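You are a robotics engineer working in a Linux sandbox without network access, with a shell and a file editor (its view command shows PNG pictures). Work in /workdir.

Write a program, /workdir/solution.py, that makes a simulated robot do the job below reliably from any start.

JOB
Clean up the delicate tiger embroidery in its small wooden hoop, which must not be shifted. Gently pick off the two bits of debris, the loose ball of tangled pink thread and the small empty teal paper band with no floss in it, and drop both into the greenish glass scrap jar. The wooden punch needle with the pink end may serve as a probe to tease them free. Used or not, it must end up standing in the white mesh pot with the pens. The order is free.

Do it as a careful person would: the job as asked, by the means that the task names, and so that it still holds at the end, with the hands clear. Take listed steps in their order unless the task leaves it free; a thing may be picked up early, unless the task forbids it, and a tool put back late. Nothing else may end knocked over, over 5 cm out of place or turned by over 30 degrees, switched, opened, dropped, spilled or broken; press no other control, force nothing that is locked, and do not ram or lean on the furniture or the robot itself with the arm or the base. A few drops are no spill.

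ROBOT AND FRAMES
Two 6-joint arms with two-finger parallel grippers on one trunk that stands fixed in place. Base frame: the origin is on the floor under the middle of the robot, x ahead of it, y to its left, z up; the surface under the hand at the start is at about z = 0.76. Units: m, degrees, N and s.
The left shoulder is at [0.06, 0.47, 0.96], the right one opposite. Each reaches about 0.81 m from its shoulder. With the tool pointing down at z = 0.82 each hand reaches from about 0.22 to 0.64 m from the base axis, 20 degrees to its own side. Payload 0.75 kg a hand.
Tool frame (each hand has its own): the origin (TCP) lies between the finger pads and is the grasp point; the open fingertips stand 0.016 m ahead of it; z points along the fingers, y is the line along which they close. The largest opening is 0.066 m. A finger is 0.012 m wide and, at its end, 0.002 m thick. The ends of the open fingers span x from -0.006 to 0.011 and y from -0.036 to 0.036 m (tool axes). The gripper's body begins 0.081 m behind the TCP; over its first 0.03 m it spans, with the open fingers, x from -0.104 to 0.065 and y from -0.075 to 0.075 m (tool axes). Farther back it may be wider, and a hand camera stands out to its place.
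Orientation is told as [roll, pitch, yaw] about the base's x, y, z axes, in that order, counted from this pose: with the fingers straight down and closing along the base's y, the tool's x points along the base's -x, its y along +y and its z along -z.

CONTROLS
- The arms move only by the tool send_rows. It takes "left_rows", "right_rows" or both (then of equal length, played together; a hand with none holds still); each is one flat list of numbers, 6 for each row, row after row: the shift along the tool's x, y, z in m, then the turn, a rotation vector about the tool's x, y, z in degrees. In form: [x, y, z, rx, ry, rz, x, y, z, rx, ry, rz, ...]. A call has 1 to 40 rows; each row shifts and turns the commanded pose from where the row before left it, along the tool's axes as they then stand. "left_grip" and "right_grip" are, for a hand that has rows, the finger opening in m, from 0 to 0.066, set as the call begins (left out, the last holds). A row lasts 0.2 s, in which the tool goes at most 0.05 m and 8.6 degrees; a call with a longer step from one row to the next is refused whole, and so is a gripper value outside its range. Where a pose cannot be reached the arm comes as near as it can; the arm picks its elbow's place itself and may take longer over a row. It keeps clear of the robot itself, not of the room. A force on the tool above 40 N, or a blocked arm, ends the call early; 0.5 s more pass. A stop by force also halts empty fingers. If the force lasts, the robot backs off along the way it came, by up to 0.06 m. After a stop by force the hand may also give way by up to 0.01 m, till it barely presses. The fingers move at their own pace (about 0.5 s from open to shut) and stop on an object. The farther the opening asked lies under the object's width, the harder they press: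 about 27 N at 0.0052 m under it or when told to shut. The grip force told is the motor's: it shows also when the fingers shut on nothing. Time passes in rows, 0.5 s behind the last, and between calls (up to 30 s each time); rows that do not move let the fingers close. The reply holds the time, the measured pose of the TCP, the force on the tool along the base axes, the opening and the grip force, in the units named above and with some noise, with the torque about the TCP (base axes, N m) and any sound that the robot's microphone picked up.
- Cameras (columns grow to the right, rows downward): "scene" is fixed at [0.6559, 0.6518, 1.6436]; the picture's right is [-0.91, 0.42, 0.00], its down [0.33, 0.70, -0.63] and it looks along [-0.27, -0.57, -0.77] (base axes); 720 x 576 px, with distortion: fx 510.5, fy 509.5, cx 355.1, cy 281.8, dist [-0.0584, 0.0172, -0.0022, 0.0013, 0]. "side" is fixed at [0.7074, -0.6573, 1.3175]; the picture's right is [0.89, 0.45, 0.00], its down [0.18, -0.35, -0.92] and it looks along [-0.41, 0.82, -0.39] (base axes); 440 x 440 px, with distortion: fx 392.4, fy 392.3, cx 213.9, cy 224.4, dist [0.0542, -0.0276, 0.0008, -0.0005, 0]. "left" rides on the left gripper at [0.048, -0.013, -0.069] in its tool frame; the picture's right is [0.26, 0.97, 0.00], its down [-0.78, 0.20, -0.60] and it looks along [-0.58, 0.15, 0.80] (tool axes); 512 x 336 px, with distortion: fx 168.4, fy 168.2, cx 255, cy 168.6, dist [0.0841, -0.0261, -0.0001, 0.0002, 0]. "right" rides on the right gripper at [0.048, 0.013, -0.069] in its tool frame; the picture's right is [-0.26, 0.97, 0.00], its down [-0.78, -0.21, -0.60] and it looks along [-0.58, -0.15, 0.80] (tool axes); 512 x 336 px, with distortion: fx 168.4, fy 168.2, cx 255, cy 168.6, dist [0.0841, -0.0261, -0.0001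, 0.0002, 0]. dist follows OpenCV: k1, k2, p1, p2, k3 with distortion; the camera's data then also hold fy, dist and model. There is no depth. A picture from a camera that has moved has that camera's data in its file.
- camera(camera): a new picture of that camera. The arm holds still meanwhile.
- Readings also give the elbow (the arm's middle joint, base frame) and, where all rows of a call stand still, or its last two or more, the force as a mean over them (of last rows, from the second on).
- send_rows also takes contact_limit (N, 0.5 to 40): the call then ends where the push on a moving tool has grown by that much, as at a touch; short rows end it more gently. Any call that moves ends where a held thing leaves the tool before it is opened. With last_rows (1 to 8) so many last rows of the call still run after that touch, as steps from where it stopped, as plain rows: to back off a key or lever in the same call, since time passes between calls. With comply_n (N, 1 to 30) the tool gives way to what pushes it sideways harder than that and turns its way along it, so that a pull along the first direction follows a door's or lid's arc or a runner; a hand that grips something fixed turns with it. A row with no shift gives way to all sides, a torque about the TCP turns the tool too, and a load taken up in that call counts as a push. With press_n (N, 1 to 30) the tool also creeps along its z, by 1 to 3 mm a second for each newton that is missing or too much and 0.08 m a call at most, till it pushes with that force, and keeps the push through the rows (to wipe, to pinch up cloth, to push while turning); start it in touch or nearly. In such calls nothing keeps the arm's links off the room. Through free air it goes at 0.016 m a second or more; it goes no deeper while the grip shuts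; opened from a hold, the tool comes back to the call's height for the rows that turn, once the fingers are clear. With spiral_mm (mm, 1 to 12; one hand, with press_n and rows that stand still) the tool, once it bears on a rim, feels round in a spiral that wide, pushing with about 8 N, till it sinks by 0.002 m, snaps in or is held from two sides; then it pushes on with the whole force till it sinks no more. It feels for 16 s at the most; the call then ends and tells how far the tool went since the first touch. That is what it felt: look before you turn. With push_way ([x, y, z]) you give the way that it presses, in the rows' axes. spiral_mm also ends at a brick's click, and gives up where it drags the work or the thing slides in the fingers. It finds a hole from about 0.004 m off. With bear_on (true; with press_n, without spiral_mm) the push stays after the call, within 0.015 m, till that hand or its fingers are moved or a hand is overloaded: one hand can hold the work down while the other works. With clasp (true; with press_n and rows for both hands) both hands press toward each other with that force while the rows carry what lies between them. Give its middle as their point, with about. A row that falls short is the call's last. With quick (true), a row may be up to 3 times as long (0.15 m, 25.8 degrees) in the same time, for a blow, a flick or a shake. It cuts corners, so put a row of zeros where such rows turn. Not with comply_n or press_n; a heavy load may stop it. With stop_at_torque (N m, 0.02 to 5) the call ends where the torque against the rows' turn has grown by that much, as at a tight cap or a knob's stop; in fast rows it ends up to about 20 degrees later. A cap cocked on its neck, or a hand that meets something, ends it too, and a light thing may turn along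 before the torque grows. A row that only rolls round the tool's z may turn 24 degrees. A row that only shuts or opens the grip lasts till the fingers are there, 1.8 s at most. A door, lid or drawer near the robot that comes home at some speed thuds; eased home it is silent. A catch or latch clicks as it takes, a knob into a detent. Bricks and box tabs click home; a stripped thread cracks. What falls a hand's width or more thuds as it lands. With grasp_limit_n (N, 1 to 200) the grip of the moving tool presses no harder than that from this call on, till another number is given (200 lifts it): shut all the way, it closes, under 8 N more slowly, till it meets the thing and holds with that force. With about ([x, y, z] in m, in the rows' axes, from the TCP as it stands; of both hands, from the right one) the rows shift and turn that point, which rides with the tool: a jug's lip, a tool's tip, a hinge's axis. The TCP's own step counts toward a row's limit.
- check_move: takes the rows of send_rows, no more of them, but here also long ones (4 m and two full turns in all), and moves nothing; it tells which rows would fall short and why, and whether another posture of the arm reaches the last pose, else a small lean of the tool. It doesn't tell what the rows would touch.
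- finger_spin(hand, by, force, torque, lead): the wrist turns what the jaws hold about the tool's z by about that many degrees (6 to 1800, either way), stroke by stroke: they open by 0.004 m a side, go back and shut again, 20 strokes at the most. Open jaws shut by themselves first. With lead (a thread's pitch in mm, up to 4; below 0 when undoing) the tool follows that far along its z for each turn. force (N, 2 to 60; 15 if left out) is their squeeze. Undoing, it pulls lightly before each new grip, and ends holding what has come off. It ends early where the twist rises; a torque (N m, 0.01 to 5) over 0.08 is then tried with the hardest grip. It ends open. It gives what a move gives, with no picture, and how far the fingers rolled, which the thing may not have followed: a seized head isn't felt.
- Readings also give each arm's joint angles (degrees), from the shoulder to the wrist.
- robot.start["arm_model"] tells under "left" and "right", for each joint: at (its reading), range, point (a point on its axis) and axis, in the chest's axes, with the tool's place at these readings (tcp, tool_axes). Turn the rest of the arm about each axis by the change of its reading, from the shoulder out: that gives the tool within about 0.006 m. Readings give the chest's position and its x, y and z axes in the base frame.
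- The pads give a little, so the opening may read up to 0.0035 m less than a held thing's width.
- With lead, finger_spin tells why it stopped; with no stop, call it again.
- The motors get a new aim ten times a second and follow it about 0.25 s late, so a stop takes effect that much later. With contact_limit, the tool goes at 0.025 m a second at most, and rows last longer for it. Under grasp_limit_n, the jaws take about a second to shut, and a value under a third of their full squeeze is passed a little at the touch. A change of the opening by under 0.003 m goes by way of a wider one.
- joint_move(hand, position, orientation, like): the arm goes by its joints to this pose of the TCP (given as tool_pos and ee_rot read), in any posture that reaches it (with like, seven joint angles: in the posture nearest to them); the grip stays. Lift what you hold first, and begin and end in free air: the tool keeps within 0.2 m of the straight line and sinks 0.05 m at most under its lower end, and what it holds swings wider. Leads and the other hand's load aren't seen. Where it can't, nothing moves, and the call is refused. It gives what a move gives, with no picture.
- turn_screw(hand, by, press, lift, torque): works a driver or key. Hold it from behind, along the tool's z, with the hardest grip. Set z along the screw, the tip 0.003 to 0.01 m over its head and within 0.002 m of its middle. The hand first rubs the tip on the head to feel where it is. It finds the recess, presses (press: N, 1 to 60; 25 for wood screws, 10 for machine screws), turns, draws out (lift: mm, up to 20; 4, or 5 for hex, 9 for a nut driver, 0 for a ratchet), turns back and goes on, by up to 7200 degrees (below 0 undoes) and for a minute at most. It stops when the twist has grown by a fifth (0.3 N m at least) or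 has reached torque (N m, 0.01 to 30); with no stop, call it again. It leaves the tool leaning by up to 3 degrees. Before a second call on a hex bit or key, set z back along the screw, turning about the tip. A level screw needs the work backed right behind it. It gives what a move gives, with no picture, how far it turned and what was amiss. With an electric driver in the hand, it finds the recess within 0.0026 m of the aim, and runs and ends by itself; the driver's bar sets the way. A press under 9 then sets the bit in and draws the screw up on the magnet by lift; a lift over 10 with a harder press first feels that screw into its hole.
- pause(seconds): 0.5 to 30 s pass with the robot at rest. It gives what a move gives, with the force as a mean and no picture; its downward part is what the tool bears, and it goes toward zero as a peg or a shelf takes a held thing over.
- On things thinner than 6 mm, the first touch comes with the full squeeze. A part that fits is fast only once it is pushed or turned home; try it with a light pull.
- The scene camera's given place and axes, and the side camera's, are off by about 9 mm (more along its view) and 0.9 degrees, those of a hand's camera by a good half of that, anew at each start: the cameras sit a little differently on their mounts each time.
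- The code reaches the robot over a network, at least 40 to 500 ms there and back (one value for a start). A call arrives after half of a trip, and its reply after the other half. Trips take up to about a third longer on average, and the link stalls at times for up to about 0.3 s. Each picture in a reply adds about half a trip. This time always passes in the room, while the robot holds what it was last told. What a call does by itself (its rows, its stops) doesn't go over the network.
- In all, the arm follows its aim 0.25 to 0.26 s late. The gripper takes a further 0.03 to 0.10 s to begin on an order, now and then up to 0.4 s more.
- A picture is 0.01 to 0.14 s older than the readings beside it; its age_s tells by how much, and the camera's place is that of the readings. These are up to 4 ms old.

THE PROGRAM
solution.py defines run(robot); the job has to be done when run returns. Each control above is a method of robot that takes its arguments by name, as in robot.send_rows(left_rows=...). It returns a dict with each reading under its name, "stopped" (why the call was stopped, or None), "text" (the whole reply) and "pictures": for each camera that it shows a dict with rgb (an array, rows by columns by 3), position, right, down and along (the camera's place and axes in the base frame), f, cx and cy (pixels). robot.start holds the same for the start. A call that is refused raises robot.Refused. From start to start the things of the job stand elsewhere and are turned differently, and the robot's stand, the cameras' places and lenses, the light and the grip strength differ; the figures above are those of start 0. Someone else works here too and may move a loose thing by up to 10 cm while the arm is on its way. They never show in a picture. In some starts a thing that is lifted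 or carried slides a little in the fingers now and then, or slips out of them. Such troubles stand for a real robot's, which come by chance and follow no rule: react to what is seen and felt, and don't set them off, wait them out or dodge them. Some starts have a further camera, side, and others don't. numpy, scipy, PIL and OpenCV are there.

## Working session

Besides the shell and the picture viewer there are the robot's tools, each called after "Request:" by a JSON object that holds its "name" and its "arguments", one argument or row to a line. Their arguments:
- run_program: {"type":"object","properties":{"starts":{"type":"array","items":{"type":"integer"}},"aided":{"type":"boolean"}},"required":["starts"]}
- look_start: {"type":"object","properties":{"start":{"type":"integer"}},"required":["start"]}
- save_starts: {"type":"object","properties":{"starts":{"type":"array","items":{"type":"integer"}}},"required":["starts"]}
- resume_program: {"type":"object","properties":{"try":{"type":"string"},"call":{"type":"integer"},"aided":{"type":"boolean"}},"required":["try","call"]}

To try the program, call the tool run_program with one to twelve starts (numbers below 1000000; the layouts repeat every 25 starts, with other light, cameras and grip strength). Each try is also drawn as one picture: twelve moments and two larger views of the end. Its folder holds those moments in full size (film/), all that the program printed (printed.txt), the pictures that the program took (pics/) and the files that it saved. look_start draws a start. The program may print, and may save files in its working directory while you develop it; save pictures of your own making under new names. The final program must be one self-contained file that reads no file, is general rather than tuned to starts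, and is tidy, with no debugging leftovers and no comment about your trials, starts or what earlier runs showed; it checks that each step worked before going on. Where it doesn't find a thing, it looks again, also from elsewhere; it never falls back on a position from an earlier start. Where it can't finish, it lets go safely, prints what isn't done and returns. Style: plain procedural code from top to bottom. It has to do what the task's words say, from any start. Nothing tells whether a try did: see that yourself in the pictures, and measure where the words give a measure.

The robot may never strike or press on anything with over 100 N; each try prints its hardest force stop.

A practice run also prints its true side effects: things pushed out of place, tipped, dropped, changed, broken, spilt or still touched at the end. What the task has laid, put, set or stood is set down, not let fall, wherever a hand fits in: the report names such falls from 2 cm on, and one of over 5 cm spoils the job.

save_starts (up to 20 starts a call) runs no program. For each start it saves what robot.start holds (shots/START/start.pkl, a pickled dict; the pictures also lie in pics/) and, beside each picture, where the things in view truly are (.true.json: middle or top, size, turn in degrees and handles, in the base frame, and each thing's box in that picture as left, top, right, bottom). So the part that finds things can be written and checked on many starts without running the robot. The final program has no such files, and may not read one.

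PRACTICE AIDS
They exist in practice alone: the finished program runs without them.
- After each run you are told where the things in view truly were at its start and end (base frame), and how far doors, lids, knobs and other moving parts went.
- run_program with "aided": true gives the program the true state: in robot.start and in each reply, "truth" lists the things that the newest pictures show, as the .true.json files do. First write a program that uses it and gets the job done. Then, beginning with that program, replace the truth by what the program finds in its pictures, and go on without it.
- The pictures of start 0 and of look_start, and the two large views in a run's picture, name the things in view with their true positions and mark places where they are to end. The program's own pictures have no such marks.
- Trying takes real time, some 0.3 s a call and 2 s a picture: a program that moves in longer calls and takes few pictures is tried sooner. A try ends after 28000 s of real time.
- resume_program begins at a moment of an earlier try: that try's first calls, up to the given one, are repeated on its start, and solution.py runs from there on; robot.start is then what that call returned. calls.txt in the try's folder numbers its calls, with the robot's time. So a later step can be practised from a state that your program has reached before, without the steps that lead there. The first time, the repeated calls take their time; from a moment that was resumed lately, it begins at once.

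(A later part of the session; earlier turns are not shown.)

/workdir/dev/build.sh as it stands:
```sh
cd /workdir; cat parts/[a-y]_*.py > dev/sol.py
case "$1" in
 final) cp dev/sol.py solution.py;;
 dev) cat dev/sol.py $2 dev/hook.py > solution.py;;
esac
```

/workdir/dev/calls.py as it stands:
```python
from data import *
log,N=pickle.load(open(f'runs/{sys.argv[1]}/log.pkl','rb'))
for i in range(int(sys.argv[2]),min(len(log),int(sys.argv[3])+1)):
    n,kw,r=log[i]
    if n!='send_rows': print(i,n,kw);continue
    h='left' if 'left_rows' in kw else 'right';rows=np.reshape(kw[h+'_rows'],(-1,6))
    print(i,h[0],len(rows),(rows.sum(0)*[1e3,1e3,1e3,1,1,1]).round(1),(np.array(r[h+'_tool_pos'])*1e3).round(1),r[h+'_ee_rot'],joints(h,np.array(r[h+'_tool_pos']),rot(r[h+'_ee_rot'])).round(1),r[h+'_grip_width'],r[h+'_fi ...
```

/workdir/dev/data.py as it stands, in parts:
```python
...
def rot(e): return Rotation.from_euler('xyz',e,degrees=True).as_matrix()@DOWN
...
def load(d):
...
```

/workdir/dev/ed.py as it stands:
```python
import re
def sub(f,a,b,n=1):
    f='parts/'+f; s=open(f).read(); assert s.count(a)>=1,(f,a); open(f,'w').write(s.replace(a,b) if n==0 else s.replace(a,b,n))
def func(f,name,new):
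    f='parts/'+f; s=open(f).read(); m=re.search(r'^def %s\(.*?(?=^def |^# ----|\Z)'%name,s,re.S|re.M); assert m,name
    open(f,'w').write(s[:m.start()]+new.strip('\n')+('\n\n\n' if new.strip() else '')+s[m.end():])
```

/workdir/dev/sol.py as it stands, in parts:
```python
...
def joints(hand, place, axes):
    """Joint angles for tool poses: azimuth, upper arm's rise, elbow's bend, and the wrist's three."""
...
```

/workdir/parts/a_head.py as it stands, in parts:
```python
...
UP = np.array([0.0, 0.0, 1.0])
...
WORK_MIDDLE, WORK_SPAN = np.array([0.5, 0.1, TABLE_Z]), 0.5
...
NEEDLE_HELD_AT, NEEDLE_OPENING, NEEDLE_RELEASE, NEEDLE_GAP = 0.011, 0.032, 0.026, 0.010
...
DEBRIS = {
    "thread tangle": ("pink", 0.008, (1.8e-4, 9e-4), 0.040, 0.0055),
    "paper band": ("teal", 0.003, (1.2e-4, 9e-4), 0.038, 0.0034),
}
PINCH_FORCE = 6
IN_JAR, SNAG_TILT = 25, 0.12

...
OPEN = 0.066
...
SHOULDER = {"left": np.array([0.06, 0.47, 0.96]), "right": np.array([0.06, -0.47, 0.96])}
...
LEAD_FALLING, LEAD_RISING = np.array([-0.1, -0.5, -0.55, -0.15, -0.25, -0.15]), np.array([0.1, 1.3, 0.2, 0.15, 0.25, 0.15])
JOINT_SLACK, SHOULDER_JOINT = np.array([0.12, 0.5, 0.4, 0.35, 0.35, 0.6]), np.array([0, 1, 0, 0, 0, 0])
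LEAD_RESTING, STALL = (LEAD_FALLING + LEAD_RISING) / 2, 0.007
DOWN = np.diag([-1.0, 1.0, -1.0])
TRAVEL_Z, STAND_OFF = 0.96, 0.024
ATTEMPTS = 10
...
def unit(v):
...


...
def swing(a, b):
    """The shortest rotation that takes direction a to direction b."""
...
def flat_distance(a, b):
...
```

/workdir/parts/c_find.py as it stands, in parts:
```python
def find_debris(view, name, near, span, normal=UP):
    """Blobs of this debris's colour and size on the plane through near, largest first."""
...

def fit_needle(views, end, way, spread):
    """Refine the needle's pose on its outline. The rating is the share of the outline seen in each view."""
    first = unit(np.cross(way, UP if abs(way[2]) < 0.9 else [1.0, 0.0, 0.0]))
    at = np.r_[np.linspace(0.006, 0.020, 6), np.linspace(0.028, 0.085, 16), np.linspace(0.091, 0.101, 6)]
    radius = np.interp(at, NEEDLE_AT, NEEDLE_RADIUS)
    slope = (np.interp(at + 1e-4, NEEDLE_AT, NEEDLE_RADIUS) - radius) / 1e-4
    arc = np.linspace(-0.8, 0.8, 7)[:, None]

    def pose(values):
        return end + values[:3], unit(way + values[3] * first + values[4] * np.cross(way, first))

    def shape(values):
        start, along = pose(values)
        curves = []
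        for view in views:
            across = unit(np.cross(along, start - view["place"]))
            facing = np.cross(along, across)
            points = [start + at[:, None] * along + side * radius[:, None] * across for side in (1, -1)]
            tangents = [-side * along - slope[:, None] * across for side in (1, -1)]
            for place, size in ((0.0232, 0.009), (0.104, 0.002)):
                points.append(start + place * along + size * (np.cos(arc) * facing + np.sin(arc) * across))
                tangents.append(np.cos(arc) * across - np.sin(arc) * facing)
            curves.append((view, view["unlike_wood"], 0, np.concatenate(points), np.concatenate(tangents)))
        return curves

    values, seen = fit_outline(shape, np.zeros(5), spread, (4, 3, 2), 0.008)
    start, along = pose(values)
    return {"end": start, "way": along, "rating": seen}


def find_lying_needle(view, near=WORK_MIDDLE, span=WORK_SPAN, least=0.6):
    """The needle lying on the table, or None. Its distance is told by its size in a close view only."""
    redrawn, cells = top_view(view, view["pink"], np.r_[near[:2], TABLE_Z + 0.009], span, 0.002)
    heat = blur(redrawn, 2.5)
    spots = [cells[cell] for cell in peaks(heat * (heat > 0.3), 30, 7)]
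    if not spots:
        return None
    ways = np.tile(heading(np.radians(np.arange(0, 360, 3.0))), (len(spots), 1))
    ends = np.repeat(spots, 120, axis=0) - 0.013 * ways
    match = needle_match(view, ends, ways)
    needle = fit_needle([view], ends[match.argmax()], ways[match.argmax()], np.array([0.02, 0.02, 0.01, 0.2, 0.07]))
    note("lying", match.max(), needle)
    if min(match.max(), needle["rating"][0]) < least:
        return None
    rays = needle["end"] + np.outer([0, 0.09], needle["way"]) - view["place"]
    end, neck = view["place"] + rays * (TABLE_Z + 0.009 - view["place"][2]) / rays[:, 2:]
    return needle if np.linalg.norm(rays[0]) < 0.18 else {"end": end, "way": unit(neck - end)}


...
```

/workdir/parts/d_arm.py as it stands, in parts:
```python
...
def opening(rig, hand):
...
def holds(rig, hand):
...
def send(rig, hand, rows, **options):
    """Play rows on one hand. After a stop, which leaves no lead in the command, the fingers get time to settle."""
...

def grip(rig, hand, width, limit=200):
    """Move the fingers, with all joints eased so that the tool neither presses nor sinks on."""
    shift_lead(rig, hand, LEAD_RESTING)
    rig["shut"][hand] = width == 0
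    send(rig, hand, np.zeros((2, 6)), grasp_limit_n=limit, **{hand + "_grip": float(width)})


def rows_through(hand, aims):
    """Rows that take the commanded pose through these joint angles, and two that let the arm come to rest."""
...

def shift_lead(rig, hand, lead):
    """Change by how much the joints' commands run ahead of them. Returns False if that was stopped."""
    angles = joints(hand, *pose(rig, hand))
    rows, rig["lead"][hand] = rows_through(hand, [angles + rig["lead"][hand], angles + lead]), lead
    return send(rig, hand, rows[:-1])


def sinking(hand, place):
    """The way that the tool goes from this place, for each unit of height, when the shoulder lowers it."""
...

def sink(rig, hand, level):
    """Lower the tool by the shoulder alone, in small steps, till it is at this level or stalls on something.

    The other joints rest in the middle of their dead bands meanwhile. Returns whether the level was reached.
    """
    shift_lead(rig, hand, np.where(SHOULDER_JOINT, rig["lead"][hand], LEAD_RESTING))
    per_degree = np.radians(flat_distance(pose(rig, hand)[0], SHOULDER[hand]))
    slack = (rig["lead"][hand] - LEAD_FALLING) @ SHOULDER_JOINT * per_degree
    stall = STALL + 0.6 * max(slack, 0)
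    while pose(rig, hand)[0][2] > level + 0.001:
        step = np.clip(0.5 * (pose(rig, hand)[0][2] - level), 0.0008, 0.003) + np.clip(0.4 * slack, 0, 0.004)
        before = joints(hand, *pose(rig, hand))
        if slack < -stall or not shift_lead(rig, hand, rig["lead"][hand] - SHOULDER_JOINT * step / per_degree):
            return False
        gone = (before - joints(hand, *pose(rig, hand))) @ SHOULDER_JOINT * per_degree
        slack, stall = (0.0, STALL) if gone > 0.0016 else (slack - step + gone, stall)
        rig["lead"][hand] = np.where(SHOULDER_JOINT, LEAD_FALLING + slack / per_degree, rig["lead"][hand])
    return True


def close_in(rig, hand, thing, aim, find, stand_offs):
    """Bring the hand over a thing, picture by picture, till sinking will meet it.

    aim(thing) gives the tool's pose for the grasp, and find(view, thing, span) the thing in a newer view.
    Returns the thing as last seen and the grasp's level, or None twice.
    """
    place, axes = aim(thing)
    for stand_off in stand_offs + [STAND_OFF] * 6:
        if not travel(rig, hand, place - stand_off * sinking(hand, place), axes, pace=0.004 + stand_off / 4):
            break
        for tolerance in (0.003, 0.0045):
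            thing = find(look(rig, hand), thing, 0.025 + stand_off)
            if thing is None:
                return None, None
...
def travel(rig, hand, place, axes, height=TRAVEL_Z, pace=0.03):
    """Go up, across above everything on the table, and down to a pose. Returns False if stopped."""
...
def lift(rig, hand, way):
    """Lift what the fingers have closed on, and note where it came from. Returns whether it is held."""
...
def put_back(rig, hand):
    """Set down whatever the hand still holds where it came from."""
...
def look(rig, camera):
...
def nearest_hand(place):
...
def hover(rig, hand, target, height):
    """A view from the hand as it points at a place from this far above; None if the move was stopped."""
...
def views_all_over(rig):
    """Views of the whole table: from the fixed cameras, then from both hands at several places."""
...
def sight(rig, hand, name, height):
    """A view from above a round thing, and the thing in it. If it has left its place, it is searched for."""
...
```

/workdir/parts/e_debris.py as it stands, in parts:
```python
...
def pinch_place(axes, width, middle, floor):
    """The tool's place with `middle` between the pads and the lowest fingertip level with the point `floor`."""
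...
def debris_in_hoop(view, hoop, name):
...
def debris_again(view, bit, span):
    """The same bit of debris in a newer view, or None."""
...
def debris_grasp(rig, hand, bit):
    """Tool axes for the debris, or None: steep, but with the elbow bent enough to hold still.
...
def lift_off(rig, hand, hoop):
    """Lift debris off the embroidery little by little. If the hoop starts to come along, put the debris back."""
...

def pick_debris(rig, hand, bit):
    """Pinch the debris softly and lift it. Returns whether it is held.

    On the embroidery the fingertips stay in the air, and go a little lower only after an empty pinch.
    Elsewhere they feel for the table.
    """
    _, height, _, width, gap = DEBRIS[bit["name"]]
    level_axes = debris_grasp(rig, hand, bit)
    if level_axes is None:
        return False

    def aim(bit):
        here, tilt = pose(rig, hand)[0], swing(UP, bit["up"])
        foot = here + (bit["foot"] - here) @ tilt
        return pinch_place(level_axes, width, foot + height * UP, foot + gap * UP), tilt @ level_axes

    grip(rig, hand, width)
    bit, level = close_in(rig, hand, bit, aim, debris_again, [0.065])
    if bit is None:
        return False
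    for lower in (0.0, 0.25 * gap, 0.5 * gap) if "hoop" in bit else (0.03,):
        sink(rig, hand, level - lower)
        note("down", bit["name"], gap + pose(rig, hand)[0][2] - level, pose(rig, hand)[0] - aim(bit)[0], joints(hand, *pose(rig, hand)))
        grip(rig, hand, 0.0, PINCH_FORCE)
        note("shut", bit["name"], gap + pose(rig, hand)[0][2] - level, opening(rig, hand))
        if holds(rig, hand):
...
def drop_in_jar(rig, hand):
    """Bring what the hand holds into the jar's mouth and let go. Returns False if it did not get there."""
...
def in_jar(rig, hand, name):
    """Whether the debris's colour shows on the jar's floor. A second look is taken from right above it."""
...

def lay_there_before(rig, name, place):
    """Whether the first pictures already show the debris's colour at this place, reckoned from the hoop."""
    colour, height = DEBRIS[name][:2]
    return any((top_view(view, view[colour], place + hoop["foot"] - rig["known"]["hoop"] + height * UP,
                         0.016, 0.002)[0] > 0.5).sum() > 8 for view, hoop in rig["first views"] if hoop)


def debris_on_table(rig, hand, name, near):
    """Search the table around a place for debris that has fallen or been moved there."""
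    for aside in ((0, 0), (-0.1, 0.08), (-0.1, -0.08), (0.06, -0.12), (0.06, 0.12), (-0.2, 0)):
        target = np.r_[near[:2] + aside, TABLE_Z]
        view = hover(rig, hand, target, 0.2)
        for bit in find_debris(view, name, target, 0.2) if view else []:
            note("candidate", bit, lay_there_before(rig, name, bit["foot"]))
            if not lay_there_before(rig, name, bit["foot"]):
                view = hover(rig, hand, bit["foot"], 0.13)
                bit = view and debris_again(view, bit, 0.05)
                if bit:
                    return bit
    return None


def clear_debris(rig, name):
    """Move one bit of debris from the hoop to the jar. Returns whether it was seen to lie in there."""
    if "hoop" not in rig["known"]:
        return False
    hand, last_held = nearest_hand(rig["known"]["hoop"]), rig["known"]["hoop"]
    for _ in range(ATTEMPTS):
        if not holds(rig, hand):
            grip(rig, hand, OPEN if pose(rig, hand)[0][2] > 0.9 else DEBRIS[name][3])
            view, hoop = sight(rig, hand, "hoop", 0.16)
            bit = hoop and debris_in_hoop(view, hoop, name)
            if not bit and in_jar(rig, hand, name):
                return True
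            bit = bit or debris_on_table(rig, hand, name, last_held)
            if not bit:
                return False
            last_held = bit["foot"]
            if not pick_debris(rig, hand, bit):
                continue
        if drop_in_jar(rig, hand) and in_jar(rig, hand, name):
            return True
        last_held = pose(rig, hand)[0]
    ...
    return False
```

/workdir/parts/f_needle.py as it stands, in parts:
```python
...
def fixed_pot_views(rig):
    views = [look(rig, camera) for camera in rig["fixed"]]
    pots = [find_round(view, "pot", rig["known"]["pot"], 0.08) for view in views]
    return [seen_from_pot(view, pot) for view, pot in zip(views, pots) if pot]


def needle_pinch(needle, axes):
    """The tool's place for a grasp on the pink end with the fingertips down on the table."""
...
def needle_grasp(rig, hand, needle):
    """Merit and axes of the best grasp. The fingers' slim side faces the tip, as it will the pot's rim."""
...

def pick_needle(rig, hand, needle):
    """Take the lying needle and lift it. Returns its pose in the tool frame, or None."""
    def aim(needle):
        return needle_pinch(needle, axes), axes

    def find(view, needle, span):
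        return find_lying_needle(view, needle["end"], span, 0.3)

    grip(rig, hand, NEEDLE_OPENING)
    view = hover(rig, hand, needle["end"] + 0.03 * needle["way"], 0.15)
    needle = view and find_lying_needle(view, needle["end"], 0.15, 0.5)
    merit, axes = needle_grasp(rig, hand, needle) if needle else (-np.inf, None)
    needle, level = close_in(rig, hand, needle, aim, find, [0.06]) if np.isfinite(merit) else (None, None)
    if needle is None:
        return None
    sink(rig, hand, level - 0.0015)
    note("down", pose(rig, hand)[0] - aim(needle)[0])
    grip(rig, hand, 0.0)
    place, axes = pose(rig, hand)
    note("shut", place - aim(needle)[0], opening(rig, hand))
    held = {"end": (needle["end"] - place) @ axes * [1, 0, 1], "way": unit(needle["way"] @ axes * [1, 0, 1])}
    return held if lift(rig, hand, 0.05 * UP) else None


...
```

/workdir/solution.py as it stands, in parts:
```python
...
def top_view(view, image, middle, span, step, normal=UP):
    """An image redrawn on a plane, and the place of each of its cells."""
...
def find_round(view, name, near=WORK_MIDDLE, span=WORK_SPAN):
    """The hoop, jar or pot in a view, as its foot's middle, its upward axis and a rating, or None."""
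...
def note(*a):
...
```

```bash
cd /workdir && cat > dev/t3.py <<'E'
from data import *
for d in sorted(glob.glob('runs/030*/log.pkl')):
    log,N=pickle.load(open(d,'rb'))
    for n in N:
        if n[1]=='down':
            i=n[0];o=[]
            for k in range(i-2,i+3):
                r=log[k][2];r0=log[k-1][2]
                if 'left_tool_pos' not in r0 or 'left_tool_pos' not in r: continue
                J=lambda r:joints('left',np.array(r['left_tool_pos']),rot(r['left_ee_rot']))
                dj=J(r)-J(r0)
                o.append('%5.1f(%5.2f %5.2f %5.2f)'%((r['left_tool_pos'][2]-r0['left_tool_pos'][2])*1e3,dj[1],dj[2],dj[4]))
            print(d[9:-8],i,str(n[2])[:6] if isinstance(n[2],str) else 'needle',' '.join(o))
E
python3 dev/t3.py; python3 dev/calls.py 030_start12 86 128 | cut -c1-220
```

```text
start10 36 thread  -0.7(-0.13 -0.12  0.04)  -1.3(-0.12  0.03 -0.21)  -0.9(-0.03  0.13 -0.15)   1.8( 0.06 -0.28  0.70)   3.2( 0.28 -0.05  0.07)
start10 46 thread  -2.6(-0.49 -0.49  0.36)   0.0(-0.03 -0.05  0.03)  -0.3(-0.02  0.03 -0.19)   2.3(-0.03 -0.51  0.40)  -1.6( 0.09  0.47 -0.01)
start10 55 thread  -0.9(-0.10 -0.04  0.22)  -0.7(-0.17 -0.18 -0.12)  -0.3( 0.04  0.13 -0.10)  -0.3(-0.02  0.02  0.01)   0.0( 0.01 -0.02  0.18)
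start10 282 paper   -2.2(-0.26 -0.09  0.04)  -2.6(-0.16  0.20 -0.29)  -4.7(-0.46 -0.10  0.64)   0.1(-0.05 -0.08 -0.33)   0.0( 0.08  0.15 -0.08)
start10 349 needle  -0.1(-0.04 -0.05  0.02)  -0.2(-0.01  0.02 -0.10)  -1.8(-0.09  0.19 -0.42)  -2.2(-0.00  0.41 -0.20)   0.1( 0.12  0.22 -0.17)
start11 33 thread   0.0( 0.01  0.01 -0.01)  -0.3( 0.04  0.14 -0.10)  -5.2(-0.69 -0.42  0.77)  -0.2(-0.02  0.02 -0.37)  -1.9( 0.12  0.59 -0.34)
start11 94 paper   -3.4(-0.11  0.45 -0.38)  -1.1(-0.11 -0.01 -0.00)  -3.4(-0.48 -0.35  0.36)  -0.2(-0.03 -0.04  0.11)  -0.2( 0.04  0.11 -0.21)
start12 35 thread  -2.2(-0.26 -0.11  0.07)  -3.0(-0.22  0.16 -0.45)  -5.0(-0.82 -0.73  1.10)   0.0(-0.06 -0.08 -0.13)   0.2( 0.07  0.10  0.01)
start12 94 paper   -1.7(-0.11  0.12 -0.23)  -6.5(-0.41  0.36  0.19)  -0.8(-0.22 -0.29  0.21)   2.7(-0.01 -0.53  0.23)   0.1(-0.03 -0.06 -0.26)
start12 107 paper   -0.2(-0.04 -0.02 -0.07)  -0.1( 0.02  0.08 -0.09)   0.0(-0.01 -0.03 -0.01)   0.3( 0.03 -0.03  0.15)  -0.3( 0.44  0.91 -0.47)
start12 123 paper   -0.1(-0.04 -0.06  0.02)  -0.1( 0.05  0.14 -0.18)   0.0(-0.03 -0.05  0.02)   0.3( 0.01 -0.06  0.14)   0.4(-0.13 -0.30  0.21)
start12 158 paper   -2.9(-0.20  0.14  0.10)  -4.9(-0.68 -0.49  0.45)  -0.1(-0.03 -0.05  0.01)  -0.4(-0.01  0.11 -0.41)  -0.1(-0.01 -0.02  0.06)
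start12 267 needle  -0.2( 0.01  0.06 -0.05)  -0.3(-0.08 -0.11  0.02)  -1.3( 0.10  0.47 -0.51)   0.2(-0.04 -0.14  0.47)   1.3( 0.01 -0.23  0.17)
start13 37 thread  -0.9(-0.19 -0.20  0.01)  -2.8(-0.16  0.25 -0.36)  -4.3(-0.39  0.03 -0.02)  -0.1(-0.03 -0.04  0.06)  -0.2( 0.02  0.08 -0.01)
start13 95 paper   -0.4( 0.03  0.17 -0.36)  -1.4(-0.10  0.07 -0.03)  -6.5(-0.68 -0.15  0.17)   0.2( 0.04 -0.00  0.34)   0.7( 0.05 -0.02 -0.03)
start13 161 needle  -2.7(-0.46 -0.43  0.41)  -0.4(-0.17 -0.27  0.24)  -3.1(-0.01  0.59 -0.60)   1.3( 0.02 -0.21  0.16)  -2.2( 0.03  0.52 -0.55)
start14 38 thread  -0.4( 0.00  0.08 -0.08)  -0.1(-0.01 -0.01 -0.01)  -1.4( 0.07  0.43 -0.49)   1.0(-0.07 -0.38  0.81)   0.4(-0.03 -0.14  0.10)
start14 97 paper   -3.9(-0.43 -0.15  0.11)  -0.9(-0.11 -0.06  0.02)  -5.1(-0.52 -0.08  0.31)   0.2(-0.01 -0.07  0.16)   0.3( 0.03  0.03 -0.17)
start14 291 needle  -0.2(-0.02  0.00 -0.02)  -0.2(-0.02  0.00 -0.02)  -3.0(-0.29  0.00 -0.23)   0.1( 0.01  0.00  0.08)   0.2( 0.02  0.00  0.01)
start9 31 thread  -3.6(-0.31  0.08 -0.17)  -0.2(-0.02  0.01 -0.02)  -2.5(-0.33 -0.19  0.17)   2.5( 0.08 -0.34  0.47)  -1.3( 0.02  0.31 -0.38)
start9 92 paper   -2.5(-0.20  0.07 -0.06)  -0.2(-0.02  0.01 -0.02)  -0.4( 0.01  0.12 -0.18)  -0.3(-0.08 -0.15  0.28)  -0.6(-0.02  0.11 -0.37)
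start9 168 needle  -2.5(-0.11  0.28 -0.38)  -1.3(-0.15 -0.11  0.43)  -1.4(-0.23 -0.20  0.11)   2.3( 0.03 -0.37  0.17)  -0.7(-0.08  0.01 -0.24)
86 l 2 [ 1.2  0.3  2.2 -0.1  0.2  0. ] [648.9 327.4 805.2] [3.0, -15.9, 17.4] [-17.4  24.2  41.4  13.   62.  -40.2] 0.038 0.0 [-20.0, 5.4, 3.5] 
87 l 2 [ 0.7  0.1  1.3 -0.1  0.1  0. ] [648.6 327.6 804.1] [3.0, -16.0, 17.4] [-17.4  24.3  41.7  13.1  61.7 -40.4] 0.038 0.1 [8.1, -4.2, 3.8] 
88 l 2 [ 0.4  0.1  0.8 -0.   0.1  0. ] [647.6 327.9 802.8] [3.2, -15.6, 17.3] [-17.4  24.1  41.6  13.   62.1 -40.2] 0.038 0.0 [-27.0, 9.2, 1.7] 
89 camera {'camera': 'left'}
90 l 2 [0. 0. 0. 0. 0. 0.] [647.9 327.8 803. ] [3.2, -15.7, 17.3] [-17.4  24.1  41.5  13.1  62.  -40.2] 0.038 0.1 [-21.0, 8.0, 2.7] 
91 l 2 [ 1.4  0.3  2.7 -0.2  0.2  0.1] [647.9 327.5 802.6] [3.1, -15.7, 17.3] [-17.4  24.1  41.6  13.   61.9 -40.2] 0.038 0.1 [-12.1, 3.2, 3.7] 
92 l 2 [ 1.4  0.3  2.7 -0.2  0.2  0.1] [647.8 327.6 800.9] [3.1, -15.7, 17.3] [-17.4  24.   41.7  13.   61.6 -40.2] 0.038 0.0 [6.3, -2.6, 4.9] 
93 l 2 [ 1.4  0.3  2.7 -0.2  0.2  0.1] [644.4 329.  794.4] [3.7, -14.9, 17.1] [-17.3  23.6  42.1  13.   61.8 -40.1] 0.038 0.1 [-24.1, 8.0, 2.0] 
94 l 2 [ 0.4  0.1  0.7 -0.   0.1  0. ] [644.5 329.  793.6] [3.8, -14.8, 17.1] [-17.4  23.4  41.8  13.   62.  -40.1] 0.038 0.1 [-26.7, 7.8, 2.6] 
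95 l 2 [-4.4 -0.9 -8.7  0.5 -0.7 -0.2] [646.2 328.3 796.3] [3.6, -15.0, 17.1] [-17.4  23.4  41.3  12.9  62.3 -40. ] 0.038 0.1 [-21.7, 7.5, 0.3] 
96 l 2 [0. 0. 0. 0. 0. 0.] [647.2 327.9 796.4] [3.4, -15.2, 17.1] [-17.3  23.3  41.2  12.9  62.  -40. ] 0.0004 0.6 [10.6, -3.8, 1.3] 
97 l 2 [0. 0. 0. 0. 0. 0.] [647.2 327.9 796.4] [3.4, -15.3, 17.1] [-17.4  23.4  41.4  13.   61.9 -40. ] 0.0004 0.6 [10.5, -4.0, 1.8] 
98 l 2 [0. 0. 0. 0. 0. 0.] [647.1 328.2 796.5] [3.5, -15.2, 17.1] [-17.3  23.3  41.2  13.   62.1 -40. ] 0.038 0.1 [-4.8, 2.7, 0.7] 
99 l 2 [0. 0. 0. 0. 0. 0.] [647.1 328.2 796.5] [3.5, -15.2, 17.1] [-17.3  23.3  41.2  13.   62.1 -40. ] 0.038 0.0 [-4.9, 1.4, -0.4] 
100 l 2 [ 2.9  0.6  5.4 -0.3  0.5  0.1] [647.2 327.9 795.9] [3.3, -15.3, 17.1] [-17.3  23.4  41.5  12.9  61.7 -40. ] 0.038 0.3 [-13.4, 4.5, 2.2] 
101 l 2 [ 1.4  0.3  2.7 -0.2  0.2  0.1] [646.7 328.2 795.9] [3.4, -15.1, 17.4] [-17.3  23.3  41.3  12.9  62.1 -40.2] 0.0381 0.0 [-25.9, 8.2, 3.2] 
102 l 2 [ 1.   0.2  2.  -0.1  0.2  0. ] [646.9 328.4 796.1] [3.4, -15.1, 17.4] [-17.3  23.3  41.2  12.9  62.1 -40.2] 0.0378 0.1 [-8.2, 2.0, 5.7] 
103 l 2 [ 1.   0.2  1.8 -0.1  0.2  0. ] [647.4 328.3 796.1] [3.7, -15.2, 17.2] [-17.4  23.1  40.8  13.2  62.4 -40.2] 0.038 0.0 [-21.4, 6.7, 5.8] 
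104 l 2 [ 1.   0.2  1.8 -0.1  0.2  0. ] [647.3 328.1 796. ] [3.7, -15.3, 17.1] [-17.4  23.2  41.   13.2  62.2 -40.2] 0.038 0.1 [-3.1, 0.6, 7.5] 
105 l 2 [ 0.9  0.2  1.8 -0.1  0.1  0. ] [647.5 327.9 795.8] [3.7, -15.4, 17.2] [-17.5  23.1  41.   13.3  62.1 -40.4] 0.0386 0.8 [-4.5, 1.3, 10.3] 
106 l 2 [ 0.9  0.2  1.7 -0.1  0.1  0. ] [647.5 327.9 795.7] [3.8, -15.5, 17.1] [-17.5  23.2  41.1  13.5  62.  -40.4] 0.0383 1.0 [18.8, -7.1, 13.8] 
107 l 2 [ 0.9  0.2  1.6 -0.1  0.1  0. ] [647.6 327.8 795.7] [3.8, -15.5, 17.0] [-17.5  23.2  41.1  13.5  62.  -40.3] 0.0386 0.6 [18.9, -6.9, 13.6] 
108 l 2 [ -8.4  -1.5 -16.2   0.9  -1.4  -0.3] [647.3 327.9 796. ] [3.8, -15.4, 17.1] [-17.5  23.2  41.   13.4  62.2 -40.3] 0.0378 0.1 [17.2, -6.4, 2.1] 
109 l 2 [0. 0. 0. 0. 0. 0.] [645.8 329.1 795.7] [3.6, -15.3, 17.4] [-17.4  23.6  42.   13.2  61.7 -40.5] 0.0 0.6 [17.0, -5.9, 3.5] 
110 l 2 [0. 0. 0. 0. 0. 0.] [645.7 329.1 795.7] [3.6, -15.3, 17.4] [-17.4  23.6  42.   13.2  61.7 -40.5] 0.0 0.5 [6.2, -1.7, 2.9] 
111 l 2 [0. 0. 0. 0. 0. 0.] [645.8 329.4 795.8] [3.6, -15.3, 17.4] [-17.3  23.7  42.   13.2  61.7 -40.5] 0.0379 0.1 [6.9, -0.6, 0.9] 
112 l 2 [0. 0. 0. 0. 0. 0.] [645.6 329.3 795.6] [3.6, -15.3, 17.4] [-17.4  23.7  42.1  13.3  61.6 -40.5] 0.0379 0.0 [5.8, -1.4, 1.2] 
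113 l 2 [ 2.9  0.6  5.4 -0.3  0.5  0.1] [645.4 329.3 795.1] [3.6, -15.2, 17.5] [-17.3  23.6  42.   13.2  61.7 -40.6] 0.0378 0.0 [-17.8, 5.9, 2.6] 
114 l 2 [ 1.8  0.4  3.3 -0.2  0.3  0.1] [645.6 329.2 795. ] [3.6, -15.3, 17.5] [-17.4  23.6  42.   13.3  61.6 -40.7] 0.0384 0.1 [-1.4, 0.4, 6.9] 
115 l 2 [ 1.   0.2  2.  -0.1  0.2  0. ] [645.6 329.3 795. ] [3.7, -15.2, 17.4] [-17.4  23.5  41.8  13.3  61.8 -40.5] 0.0379 0.1 [-25.0, 7.1, 6.7] 
116 l 2 [ 0.9  0.2  1.7 -0.1  0.1  0. ] [645.7 329.3 794.9] [3.7, -15.2, 17.4] [-17.4  23.5  41.8  13.3  61.8 -40.5] 0.0379 0.6 [-19.6, 6.4, 8.6] 
117 l 2 [ 0.9  0.2  1.7 -0.1  0.1  0. ] [645.8 329.2 794.8] [3.7, -15.2, 17.4] [-17.4  23.4  41.7  13.3  61.9 -40.5] 0.0381 0.4 [-2.9, 0.9, 11.9] 
118 l 2 [ 0.8  0.2  1.6 -0.1  0.1  0. ] [646.2 328.6 794.9] [3.6, -15.3, 17.5] [-17.4  23.4  41.7  13.3  61.8 -40.7] 0.0387 1.3 [6.0, -3.3, 13.4] 
119 l 2 [ 0.9  0.2  1.7 -0.1  0.1  0. ] [646.2 328.8 794.9] [3.8, -15.1, 17.5] [-17.4  23.2  41.2  13.3  62.3 -40.6] 0.0381 0.7 [-24.5, 7.1, 11.3] 
120 l 2 [ 0.9  0.2  1.7 -0.1  0.1  0. ] [646.3 328.7 794.9] [3.8, -15.2, 17.5] [-17.4  23.2  41.3  13.3  62.2 -40.7] 0.0383 1.1 [-2.4, -0.3, 16.4] 
121 l 2 [ 0.9  0.2  1.7 -0.1  0.1  0. ] [646.4 328.6 794.8] [3.8, -15.2, 17.5] [-17.4  23.2  41.2  13.3  62.2 -40.7] 0.0386 1.0 [6.3, -3.9, 17.7] 
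122 l 2 [ 0.8  0.2  1.6 -0.1  0.1  0. ] [646.5 328.6 794.7] [3.8, -15.3, 17.4] [-17.4  23.2  41.3  13.4  62.  -40.6] 0.0386 0.9 [5.3, -3.7, 18.3] 
123 l 2 [ 0.8  0.2  1.6 -0.1  0.1  0. ] [646.6 328.6 794.7] [3.8, -15.3, 17.4] [-17.4  23.2  41.3  13.4  62.1 -40.6] 0.0389 1.2 [2.3, -2.9, 18.9] 
124 l 2 [ -7.9  -1.5 -15.4   0.9  -1.3  -0.3] [646.4 328.6 795. ] [3.8, -15.2, 17.4] [-17.4  23.2  41.2  13.3  62.2 -40.6] 0.0383 1.4 [-21.9, 6.2, 6.9] 
125 l 2 [0. 0. 0. 0. 0. 0.] [647.9 332.7 795.4] [4.1, -15.3, 17.4] [-17.1  23.1  40.9  13.6  62.4 -40.3] 0.0216 4.9 [-11.7, 4.1, 7.5] 
126 l 7 [ -9.8  -0.1 -24.9   0.5  -0.8  -0.3] [643.  331.1 795.1] [4.3, -14.0, 17.4] [-17.2  23.2  41.   12.8  63.6 -40. ] 0.0002 8.3 [13.0, -3.4, -5.7] 
127 camera {'camera': 'left'}
128 l 2 [ 5.7  1.3 10.4 -0.5  0.8  0.3] [642.6 331.2 794.7] [4.5, -14.0, 17.1] [-17.2  23.2  41.1  13.   63.6 -39.8] 0.0002 8.3 [7.7, -3.1, -2.2] 
```

```bash
cd /workdir && cat > dev/t4.py <<'E'
from data import *
for d in sorted(glob.glob('runs/030*/log.pkl')):
    log,N=pickle.load(open(d,'rb'))
    for n in N:
        if n[1] in('down','in'):
            i=n[0];o=[];k=i
            while log[k][0]=='send_rows' and 'left_grip' not in log[k][1] and k>i-14: k-=1
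            zs=[]
            for j in range(k+1,i+1):
                r=log[j][2];F=np.array(r['left_ft_force']);M=np.array(r['left_moment']);p=np.array(r['left_tool_pos']);a=p-SHOULDER['left']
                ax=np.cross(unit(a*[1,1,0]),UP)
                tq=(np.cross(a,F)+M)@ax/np.linalg.norm(a[:2])
                o.append('%.0f:%.1f/%.1f'%(p[2]*1e3-700,F[2],tq))
            print(d[9:-8],i,str(n[2])[:6] if isinstance(n[2],str) else n[1],' '.join(o))
E
python3 dev/t4.py
```

```text
start10 36 thread 105:2.6/-0.5 103:4.4/0.5 102:2.4/-0.8 101:4.7/3.3 100:4.9/4.4 99:5.1/6.0
start10 46 thread 104:-0.1/-3.3 100:0.6/-2.8 100:2.9/0.1 98:2.2/-4.3 98:2.9/-0.9 97:3.9/4.3
start10 55 thread 98:0.7/2.0 98:1.6/0.7 97:2.3/-4.1 96:4.8/5.4 96:4.4/4.5
start10 282 paper  102:1.7/-2.1 101:4.1/5.1 98:3.0/0.7 96:4.9/5.5 91:3.0/-2.1
start10 349 down 93:3.4/4.6 91:4.5/5.8 86:2.4/0.2 83:3.7/5.7 84:2.7/-5.3 84:3.7/1.1 84:3.9/1.2 82:3.8/5.3
start10 383 in 216:4.3/4.2 198:5.1/4.9 196:5.7/4.5 194:5.1/3.8 191:5.8/4.1 191:5.1/4.2 191:5.3/4.7 190:5.2/4.2
start11 33 thread 105:4.5/4.6 100:2.0/-5.4 100:2.1/-1.8 100:3.8/4.7 95:1.9/-5.7
start11 94 paper  100:2.6/2.1 100:4.6/4.8 97:3.9/3.6 93:4.2/1.9 92:4.3/2.5 89:3.8/-1.4
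start12 35 thread 108:1.6/-4.1 107:5.8/4.7 106:3.4/0.5 104:3.2/1.2 101:4.3/4.3 96:2.4/-5.0
start12 94 paper  103:2.7/-2.6 103:3.7/1.0 101:4.9/6.0 94:2.0/-4.3 94:2.6/-4.4
start12 107 paper  96:-0.4/-1.3 96:2.2/-1.1 96:3.2/-3.6 96:5.7/2.8 96:5.8/0.2 96:7.5/5.8 96:10.3/9.1 96:13.8/18.1 96:13.6/18.0
start12 123 paper  96:1.2/2.6 95:2.6/-1.9 95:6.9/5.7 95:6.7/0.2 95:8.6/2.9 95:11.9/10.2 95:13.4/14.2 95:11.3/4.7 95:16.4/14.7 95:17.7/18.4 95:18.3/18.7 95:18.9/18.5
start12 158 paper  102:3.7/1.9 99:2.3/-1.7 94:2.6/-4.4 94:3.3/-0.9
start12 267 down 84:2.8/4.8 84:4.2/-0.5 79:2.3/-1.3 76:2.7/6.6 77:3.1/-6.3 77:3.0/1.1 76:3.4/0.8 76:4.2/2.3 75:6.5/12.2
start12 301 in 223:4.7/4.4 204:1.4/2.0 203:2.9/3.1 203:3.8/3.5 199:4.8/3.1 199:4.8/3.5 199:4.2/3.1 197:5.8/4.6
start13 37 thread 107:1.3/-1.5 106:4.6/3.0 103:4.8/3.8 99:2.2/-0.8
start13 95 paper  102:3.6/-0.7 101:3.2/0.9 100:5.3/6.1 94:3.0/-2.9
start13 161 down 94:1.7/-2.1 90:3.5/5.9 88:2.9/-3.9 87:3.7/1.6 84:3.3/5.5
start13 194 in 217:4.1/3.9 198:5.0/4.9 197:5.5/4.5 194:6.2/5.0 192:4.9/3.4 190:5.9/4.7 189:6.0/4.4
start14 38 thread 107:3.5/1.6 104:4.3/2.2 100:3.5/1.0 100:4.6/4.0 100:5.5/5.9 98:5.8/7.0
start14 97 paper  100:2.5/0.0 100:4.6/3.6 96:3.4/0.9 95:4.9/4.2 90:2.6/-4.9
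start14 291 down 90:3.3/5.1 88:2.9/-3.2 88:4.3/3.5 82:2.4/-6.7 82:3.1/2.3 82:4.1/2.8 79:5.4/11.9
start14 325 in 211:5.9/5.0 200:4.6/3.8 200:4.0/3.9 195:6.3/5.2 193:5.4/4.6 190:5.7/4.6 188:5.3/3.8 185:6.0/4.3
start9 31 thread 106:3.3/-0.9 103:3.0/-2.7 103:4.1/2.8 100:2.8/-0.7
start9 92 paper  104:4.2/5.5 103:5.5/6.4 98:2.8/-0.8 96:2.3/-1.2 95:4.7/2.6 95:3.8/5.7
start9 168 down 94:3.9/4.0 89:3.8/-1.7 87:3.2/6.2 86:2.2/-6.2 84:3.9/-4.4
start9 201 in 212:4.5/4.5 192:4.1/3.5 191:5.0/3.0 190:5.6/4.3 188:5.0/3.7 188:5.1/4.4 185:6.0/4.1
```

```bash
cd /workdir && cat > dev/t5.py <<'E'
from data import *
for d in sorted(glob.glob('runs/0[12][0-9]*/log.pkl')+glob.glob('runs/030*/log.pkl')):
    try: log,N=pickle.load(open(d,'rb'))
    except Exception as e: continue
    if len(log[0])<3: continue
    o={'left':[],'right':[]};prev=None
    for n,kw,r in log:
        if 'left_tool_pos' not in r: continue
        if n=='send_rows' and prev:
            h='left' if 'left_rows' in kw else 'right';p=np.array(r[h+'_tool_pos'])
            if p[2]<prev[h+'_tool_pos'][2]-.001 and p[2]>.785 and flat_distance(p,SHOULDER[h])>.45: o[h].append(r[h+'_ft_force'][2])
        prev=r
    print(d[5:-8],{h:(len(v),np.sort(v)[-3:].tolist()) for h,v in o.items() if v})
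E
python3 dev/t5.py
```

```text
010_start0 {'left': (7, [5.2, 5.3, 8.5])}
010_start3 {'left': (6, [4.6, 4.7, 5.5])}
011_start0 {'left': (23, [5.5, 6.2, 6.5])}
011_start3 {'left': (27, [5.9, 6.0, 6.1])}
012_start0 {'left': (57, [6.1, 6.1, 6.3])}
012_start3 {'left': (54, [6.3, 6.5, 6.6])}
013_start0 {'left': (33, [5.7, 5.9, 6.1])}
013_start3 {'left': (23, [5.9, 6.0, 6.0])}
014_start0 {'left': (6, [4.0, 4.2, 4.9]), 'right': (2, [-5.9, -5.6])}
015_start0 {'left': (11, [4.9, 5.0, 5.2]), 'right': (4, [-5.3, -4.8, -4.8])}
016_start1 {'left': (25, [5.5, 6.0, 6.7]), 'right': (3, [-6.2, -5.8, -5.5])}
016_start17 {'left': (29, [6.2, 6.3, 6.3]), 'right': (5, [1.6, 2.4, 5.5])}
017_start17 {}
018_start17 {'left': (13, [4.8, 5.8, 6.2])}
018_start2 {'left': (41, [6.5, 6.7, 6.8])}
018_start4 {'left': (15, [5.9, 5.9, 6.0])}
018_start5 {'left': (19, [5.7, 5.9, 6.3])}
019_start17 {'left': (4, [3.6, 4.1, 4.2])}
020_start17 {'left': (32, [4.2, 4.3, 5.5])}
021_start17 {'left': (78, [6.1, 6.1, 6.1])}
022_start2 {'left': (39, [6.6, 6.7, 6.7]), 'right': (3, [-5.3, -3.4, 4.2])}
022_start4 {'left': (85, [6.8, 21.6, 23.3]), 'right': (21, [-4.0, 1.4, 3.4])}
022_start5 {'left': (37, [6.2, 6.8, 7.0]), 'right': (4, [-5.7, -4.7, 6.6])}
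022_start6 {'left': (55, [6.4, 6.5, 6.9]), 'right': (2, [-6.1, -5.2])}
022_start7 {'left': (26, [6.5, 7.0, 7.4]), 'right': (3, [-5.8, -5.3, -5.0])}
022_start8 {'left': (45, [6.4, 6.8, 7.0]), 'right': (5, [-5.0, -4.9, 3.2])}
023_start6 {'left': (1, [1.8])}
024_start6 {'left': (2, [-1.8, 8.1])}
025_start4 {'left': (78, [6.2, 6.5, 6.6]), 'right': (4, [-6.6, -3.7, -2.9])}
025_start6 {'left': (30, [5.6, 6.2, 6.5]), 'right': (16, [5.6, 5.9, 6.6])}
026_start4 {}
027_start4 {}
028_start6 {'left': (5, [1.5, 5.6, 5.8])}
029_start4 {'left': (160, [6.0, 6.1, 6.6])}
029_start9 {'left': (11, [5.8, 6.7, 6.8])}
030_start10 {'left': (96, [5.8, 5.9, 6.5]), 'right': (2, [-5.9, -5.5])}
030_start11 {'left': (82, [6.1, 6.5, 6.7]), 'right': (10, [-4.1, -4.0, -2.1])}
030_start12 {'left': (52, [6.4, 6.4, 6.4]), 'right': (6, [-7.1, -3.7, 4.9])}
030_start13 {'left': (43, [6.2, 6.5, 7.3]), 'right': (3, [-6.7, -3.1, 0.7])}
030_start14 {'left': (66, [6.5, 6.8, 7.3]), 'right': (6, [-5.1, -4.9, -1.1])}
030_start9 {'left': (46, [6.3, 6.4, 6.5]), 'right': (2, [-5.6, 2.6])}
```

```bash
cd /workdir && cp -r parts dev/parts_v2 && cat > /tmp/e1.py <<'E'
import sys; sys.path.insert(0,'dev')
from ed import *
sub('a_head.py','0.040, 0.0055),','0.040, 0.004),')
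sub('a_head.py','0.038, 0.0034),','0.038, 0.003),')
sub('a_head.py','IN_JAR, SNAG_TILT = 25, 0.12','IN_JAR, SNAG_TILT = 25, 0.06')
sub('a_head.py','LEAD_RESTING, STALL = (LEAD_FALLING + LEAD_RISING) / 2, 0.007','LEAD_RESTING = (LEAD_FALLING + LEAD_RISING) / 2\nTOUCH_FORCE, STALL = 8.5, 0.011')
sub('c_find.py','def fit_needle(views, end, way, spread):','def fit_needle(views, end, way, spread, reaches=(4, 3, 2)):')
sub('c_find.py','spread, (4, 3, 2), 0.008)','spread, reaches, 0.008)')
sub('c_find.py','''    needle = fit_needle([view], ends[match.argmax()], ways[match.argmax()], np.array([0.02, 0.02, 0.01, 0.2, 0.07]))
''','''    end, way = ends[match.argmax()], ways[match.argmax()]
    close = np.linalg.norm(end - view["place"]) < 0.18
    needle = fit_needle([view], end, way, np.array([0.02, 0.02, 0.01, 0.2, 0.07]), (10, 5, 3, 2) if close else (4, 3, 2))
''')
sub('c_find.py','return needle if np.linalg.norm(rays[0]) < 0.18 else','return needle if close else')
func('d_arm.py','sink','''
def sink(rig, hand, level):
    """Lower the tool by the shoulder alone, in small steps, till it is at this level or touches something.

    The other joints rest in the middle of their dead bands meanwhile. Returns whether the level was reached.
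    """
    shift_lead(rig, hand, np.where(SHOULDER_JOINT, rig["lead"][hand], LEAD_RESTING))
    per_degree = np.radians(flat_distance(pose(rig, hand)[0], SHOULDER[hand]))
    slack = (rig["lead"][hand] - LEAD_FALLING) @ SHOULDER_JOINT * per_degree
    while pose(rig, hand)[0][2] > level + 0.001:
        if slack < (0 if rig["reading"][hand + "_ft_force"][2] > TOUCH_FORCE else -STALL):
            note("touch", slack, rig["reading"][hand + "_ft_force"][2], pose(rig, hand)[0][2] - level)
            return False
        step = np.clip(0.5 * (pose(rig, hand)[0][2] - level), 0.0008, 0.003) + np.clip(0.4 * slack, 0, 0.004)
        before = joints(hand, *pose(rig, hand))
        if not shift_lead(rig, hand, rig["lead"][hand] - SHOULDER_JOINT * step / per_degree):
            return False
        gone = (before - joints(hand, *pose(rig, hand))) @ SHOULDER_JOINT * per_degree
        slack = 0.0 if gone > 0.0016 else slack - step + gone
        rig["lead"][hand] = np.where(SHOULDER_JOINT, LEAD_FALLING + slack / per_degree, rig["lead"][hand])
    return True


def settle(rig, hand, level):
    """Sink to a level, or to a touch, and come to rest there. Returns how far above the level the tool stays."""
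    for _ in range(4):
        free = sink(rig, hand, level)
        shift_lead(rig, hand, LEAD_RESTING)
        note("eased", free, pose(rig, hand)[0][2] - level)
        if not free or pose(rig, hand)[0][2] < level + 0.0016:
            break
    return pose(rig, hand)[0][2] - level
''')
func('d_arm.py','grip','''
def grip(rig, hand, width, limit=200):
    """Move the fingers, with all joints eased so that the tool neither presses nor sinks on."""
    shift_lead(rig, hand, LEAD_RESTING)
    rig["shut"][hand] = width == 0
    send(rig, hand, np.zeros((2, 6)), grasp_limit_n=limit, **{hand + "_grip": float(min(width, OPEN))})
''')
func('d_arm.py','shift_lead','''
def shift_lead(rig, hand, lead):
    """Change by how much the joints' commands run ahead of them. Returns False if that was stopped."""
    angles, before, rig["lead"][hand] = joints(hand, *pose(rig, hand)), rig["lead"][hand], lead
    return np.allclose(before, lead) or send(rig, hand, rows_through(hand, [angles + before, angles + lead])[:-1])
''')
func('d_arm.py','close_in','''
def close_in(rig, hand, thing, aim, find):
    """Bring the hand over a thing, picture by picture, till sinking will meet it.

    aim(thing) gives the tool's pose for the grasp, or None, and find(view, thing, span) the thing in a newer view.
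    Returns the thing as last seen and the grasp's level, or None twice.
    """
    goal = aim(thing)
    for tried, stand_off in enumerate([FAR_OFF] + [STAND_OFF] * 6):
        if not (goal and travel(rig, hand, goal[0] - stand_off * sinking(hand, goal[0]), goal[1], pace=0.004 + stand_off / 4)):
            break
        for tolerance in (0.003, 0.0042):
            thing = find(look(rig, hand), thing, 0.025 + stand_off)
            goal = thing and aim(thing)
            if not goal:
                break
            offset = pose(rig, hand)[0] - goal[0]
            miss = np.linalg.norm(offset + offset[2] * sinking(hand, goal[0]))
            note("off", stand_off, offset[2], offset + offset[2] * sinking(hand, goal[0]), rig["reading"][hand + "_ee_rot"], joints(hand, *pose(rig, hand)))
            if not tried or miss > tolerance + 0.0003 * tried:
                break
            if offset[2] < 0.014:
                return thing, goal[0][2]
            sink(rig, hand, goal[0][2] + 0.009)
    return None, None
''')
sub('a_head.py','TRAVEL_Z, STAND_OFF = 0.96, 0.024','TRAVEL_Z, FAR_OFF, STAND_OFF = 0.96, 0.065, 0.024')
func('e_debris.py','pick_debris','''
def pick_debris(rig, hand, bit, lower):
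    """Pinch the debris softly and lift it. Returns whether it is held.

    On the embroidery the fingertips stay in the air, but for `lower`. Elsewhere they feel for the table.
    """
    _, height, _, width, gap = DEBRIS[bit["name"]]
    level_axes = debris_grasp(rig, hand, bit)
    if level_axes is None:
        return False

    def aim(bit):
        here, tilt = pose(rig, hand)[0], swing(UP, bit["up"])
        foot = here + (bit["foot"] - here) @ tilt
        return pinch_place(level_axes, width, foot + height * UP, foot + gap * UP), tilt @ level_axes

    grip(rig, hand, width)
    bit, level = close_in(rig, hand, bit, aim, debris_again)
    if bit is None:
        return False
    if "hoop" not in bit:
        settle(rig, hand, level - 0.03)
    elif settle(rig, hand, level - lower) > 0.003 + 2 * lower:
        note("high", bit["name"], gap + pose(rig, hand)[0][2] - level)
        return False
    note("down", bit["name"], gap + pose(rig, hand)[0][2] - level, pose(rig, hand)[0] - aim(bit)[0], joints(hand, *pose(rig, hand)))
    grip(rig, hand, 0.0, PINCH_FORCE)
    note("shut", bit["name"], gap + pose(rig, hand)[0][2] - level, opening(rig, hand))
    if not holds(rig, hand):
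        return False
    return lift_off(rig, hand, bit["hoop"]) if "hoop" in bit else lift(rig, hand, 0.03 * UP)
''')
func('e_debris.py','lay_there_before','''
def is_stray(rig, hand, view, bit):
    """Whether a blob on the table is debris: new since the first pictures, not the needle's end, and in reach."""
    colour, height = DEBRIS[bit["name"]][:2]
    before = (top_view(first, first[colour], bit["foot"] + height * UP, view["slack"] / 2, 0.002)[0] for first in rig["first views"])
    return (not any((redrawn > 0.5).sum() > 8 for redrawn in before)
            and find_lying_needle(view, bit["foot"], 0.02) is None and debris_grasp(rig, hand, bit) is not None)
''')
func('e_debris.py','debris_on_table','''
def debris_on_table(rig, hand, name):
    """Search everywhere for debris that has fallen or been moved, and see it from close by."""
    for view in views_all_over(rig):
        for bit in find_debris(view, name, WORK_MIDDLE, WORK_SPAN):
            note("candidate", bit, is_stray(rig, hand, view, bit))
            close = is_stray(rig, hand, view, bit) and hover(rig, hand, bit["foot"], 0.13)
            bit = close and debris_again(close, bit, 0.07)
            if bit:
                return bit
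    return None
''')
func('e_debris.py','clear_debris','''
def clear_debris(rig, name):
    """Move one bit of debris from the hoop to the jar. Returns whether it was seen to lie in there."""
    hand = nearest_hand(rig["known"].get("hoop", WORK_MIDDLE))
    for attempt in range(ATTEMPTS):
        if not holds(rig, hand):
            grip(rig, hand, OPEN if pose(rig, hand)[0][2] > 0.9 else DEBRIS[name][3])
            view, hoop = sight(rig, hand, "hoop", 0.16)
            bit = hoop and debris_in_hoop(view, hoop, name)
            if hoop and not bit and in_jar(rig, hand, name):
                return True
            bit = bit or debris_on_table(rig, hand, name)
            if not (bit and pick_debris(rig, hand, bit, min(0.001 * attempt, 0.003))):
                continue
        if drop_in_jar(rig, hand) and in_jar(rig, hand, name):
            return True
    put_back(rig, hand)
    return False
''')
sub('g_run.py','''        views = [look(rig, camera) for camera in rig["fixed"]]
        rig["first views"] = [(view, find_round(view, "hoop")) for view in views]
''','''        rig["first views"] = [look(rig, camera) for camera in rig["fixed"]]
''')
func('f_needle.py','pick_needle','''
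def pick_needle(rig, hand, needle):
    """Take the lying needle and lift it. Returns its pose in the tool frame, or None."""
    def aim(needle):
        merit, axes = needle_grasp(rig, hand, needle)
        return (needle_pinch(needle, axes), axes) if np.isfinite(merit) else None

    def find(view, needle, span):
        return find_lying_needle(view, needle["end"], span, 0.3)

    grip(rig, hand, NEEDLE_OPENING)
    view = hover(rig, hand, needle["end"] + 0.03 * needle["way"], 0.15)
    needle = view and find_lying_needle(view, needle["end"], 0.15, 0.5)
    needle, level = close_in(rig, hand, needle, aim, find) if needle else (None, None)
    if needle is None or settle(rig, hand, level - 0.0015) > 0.009:
        return None
    note("down", pose(rig, hand)[0] - aim(needle)[0])
    grip(rig, hand, 0.0)
    place, axes = pose(rig, hand)
    note("shut", place - aim(needle)[0], opening(rig, hand))
    held = {"end": (needle["end"] - place) @ axes * [1, 0, 1], "way": unit(needle["way"] @ axes * [1, 0, 1])}
    return held if lift(rig, hand, 0.05 * UP) else None
''')
E
python3 /tmp/e1.py && sh dev/build.sh dev && python3 -c "import ast;ast.parse(open('solution.py').read())" && python3 - <<'E'
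import re
s=open('/workdir/dev/rep.py').read()
s=s.replace("        if k=='in jar'","        if k=='touch': out.append('TOUCH(%.1f %.1fN %.1f)'%(n[2]*1e3,n[3],n[4]*1e3))\n        if k=='high': out.append('HIGH %.1f'%(n[3]*1e3))\n        if k=='eased': out.append('e%.1f'%(n[3]*1e3))\n        if k=='in jar'")
s=s.replace("if k=='candidate': out","if k=='candidate' and n[3]: out")
open('/workdir/dev/rep.py','w').write(s)
E
```

```text
(no output)
```

```bash
cd /workdir && cat > /tmp/e2.py <<'E'
import sys; sys.path.insert(0,'dev')
from ed import *
sub('e_debris.py','grip(rig, hand, OPEN if pose(rig, hand)[0][2] > 0.9 else DEBRIS[name][3])','grip(rig, hand, max(opening(rig, hand), 0.012))')
sub('e_debris.py','''            if not (bit and pick_debris''','''            if not bit and attempt > 0:
                break
            if not (bit and pick_debris''')
E
python3 /tmp/e2.py && sh dev/build.sh dev
```

```text
(no output)
```

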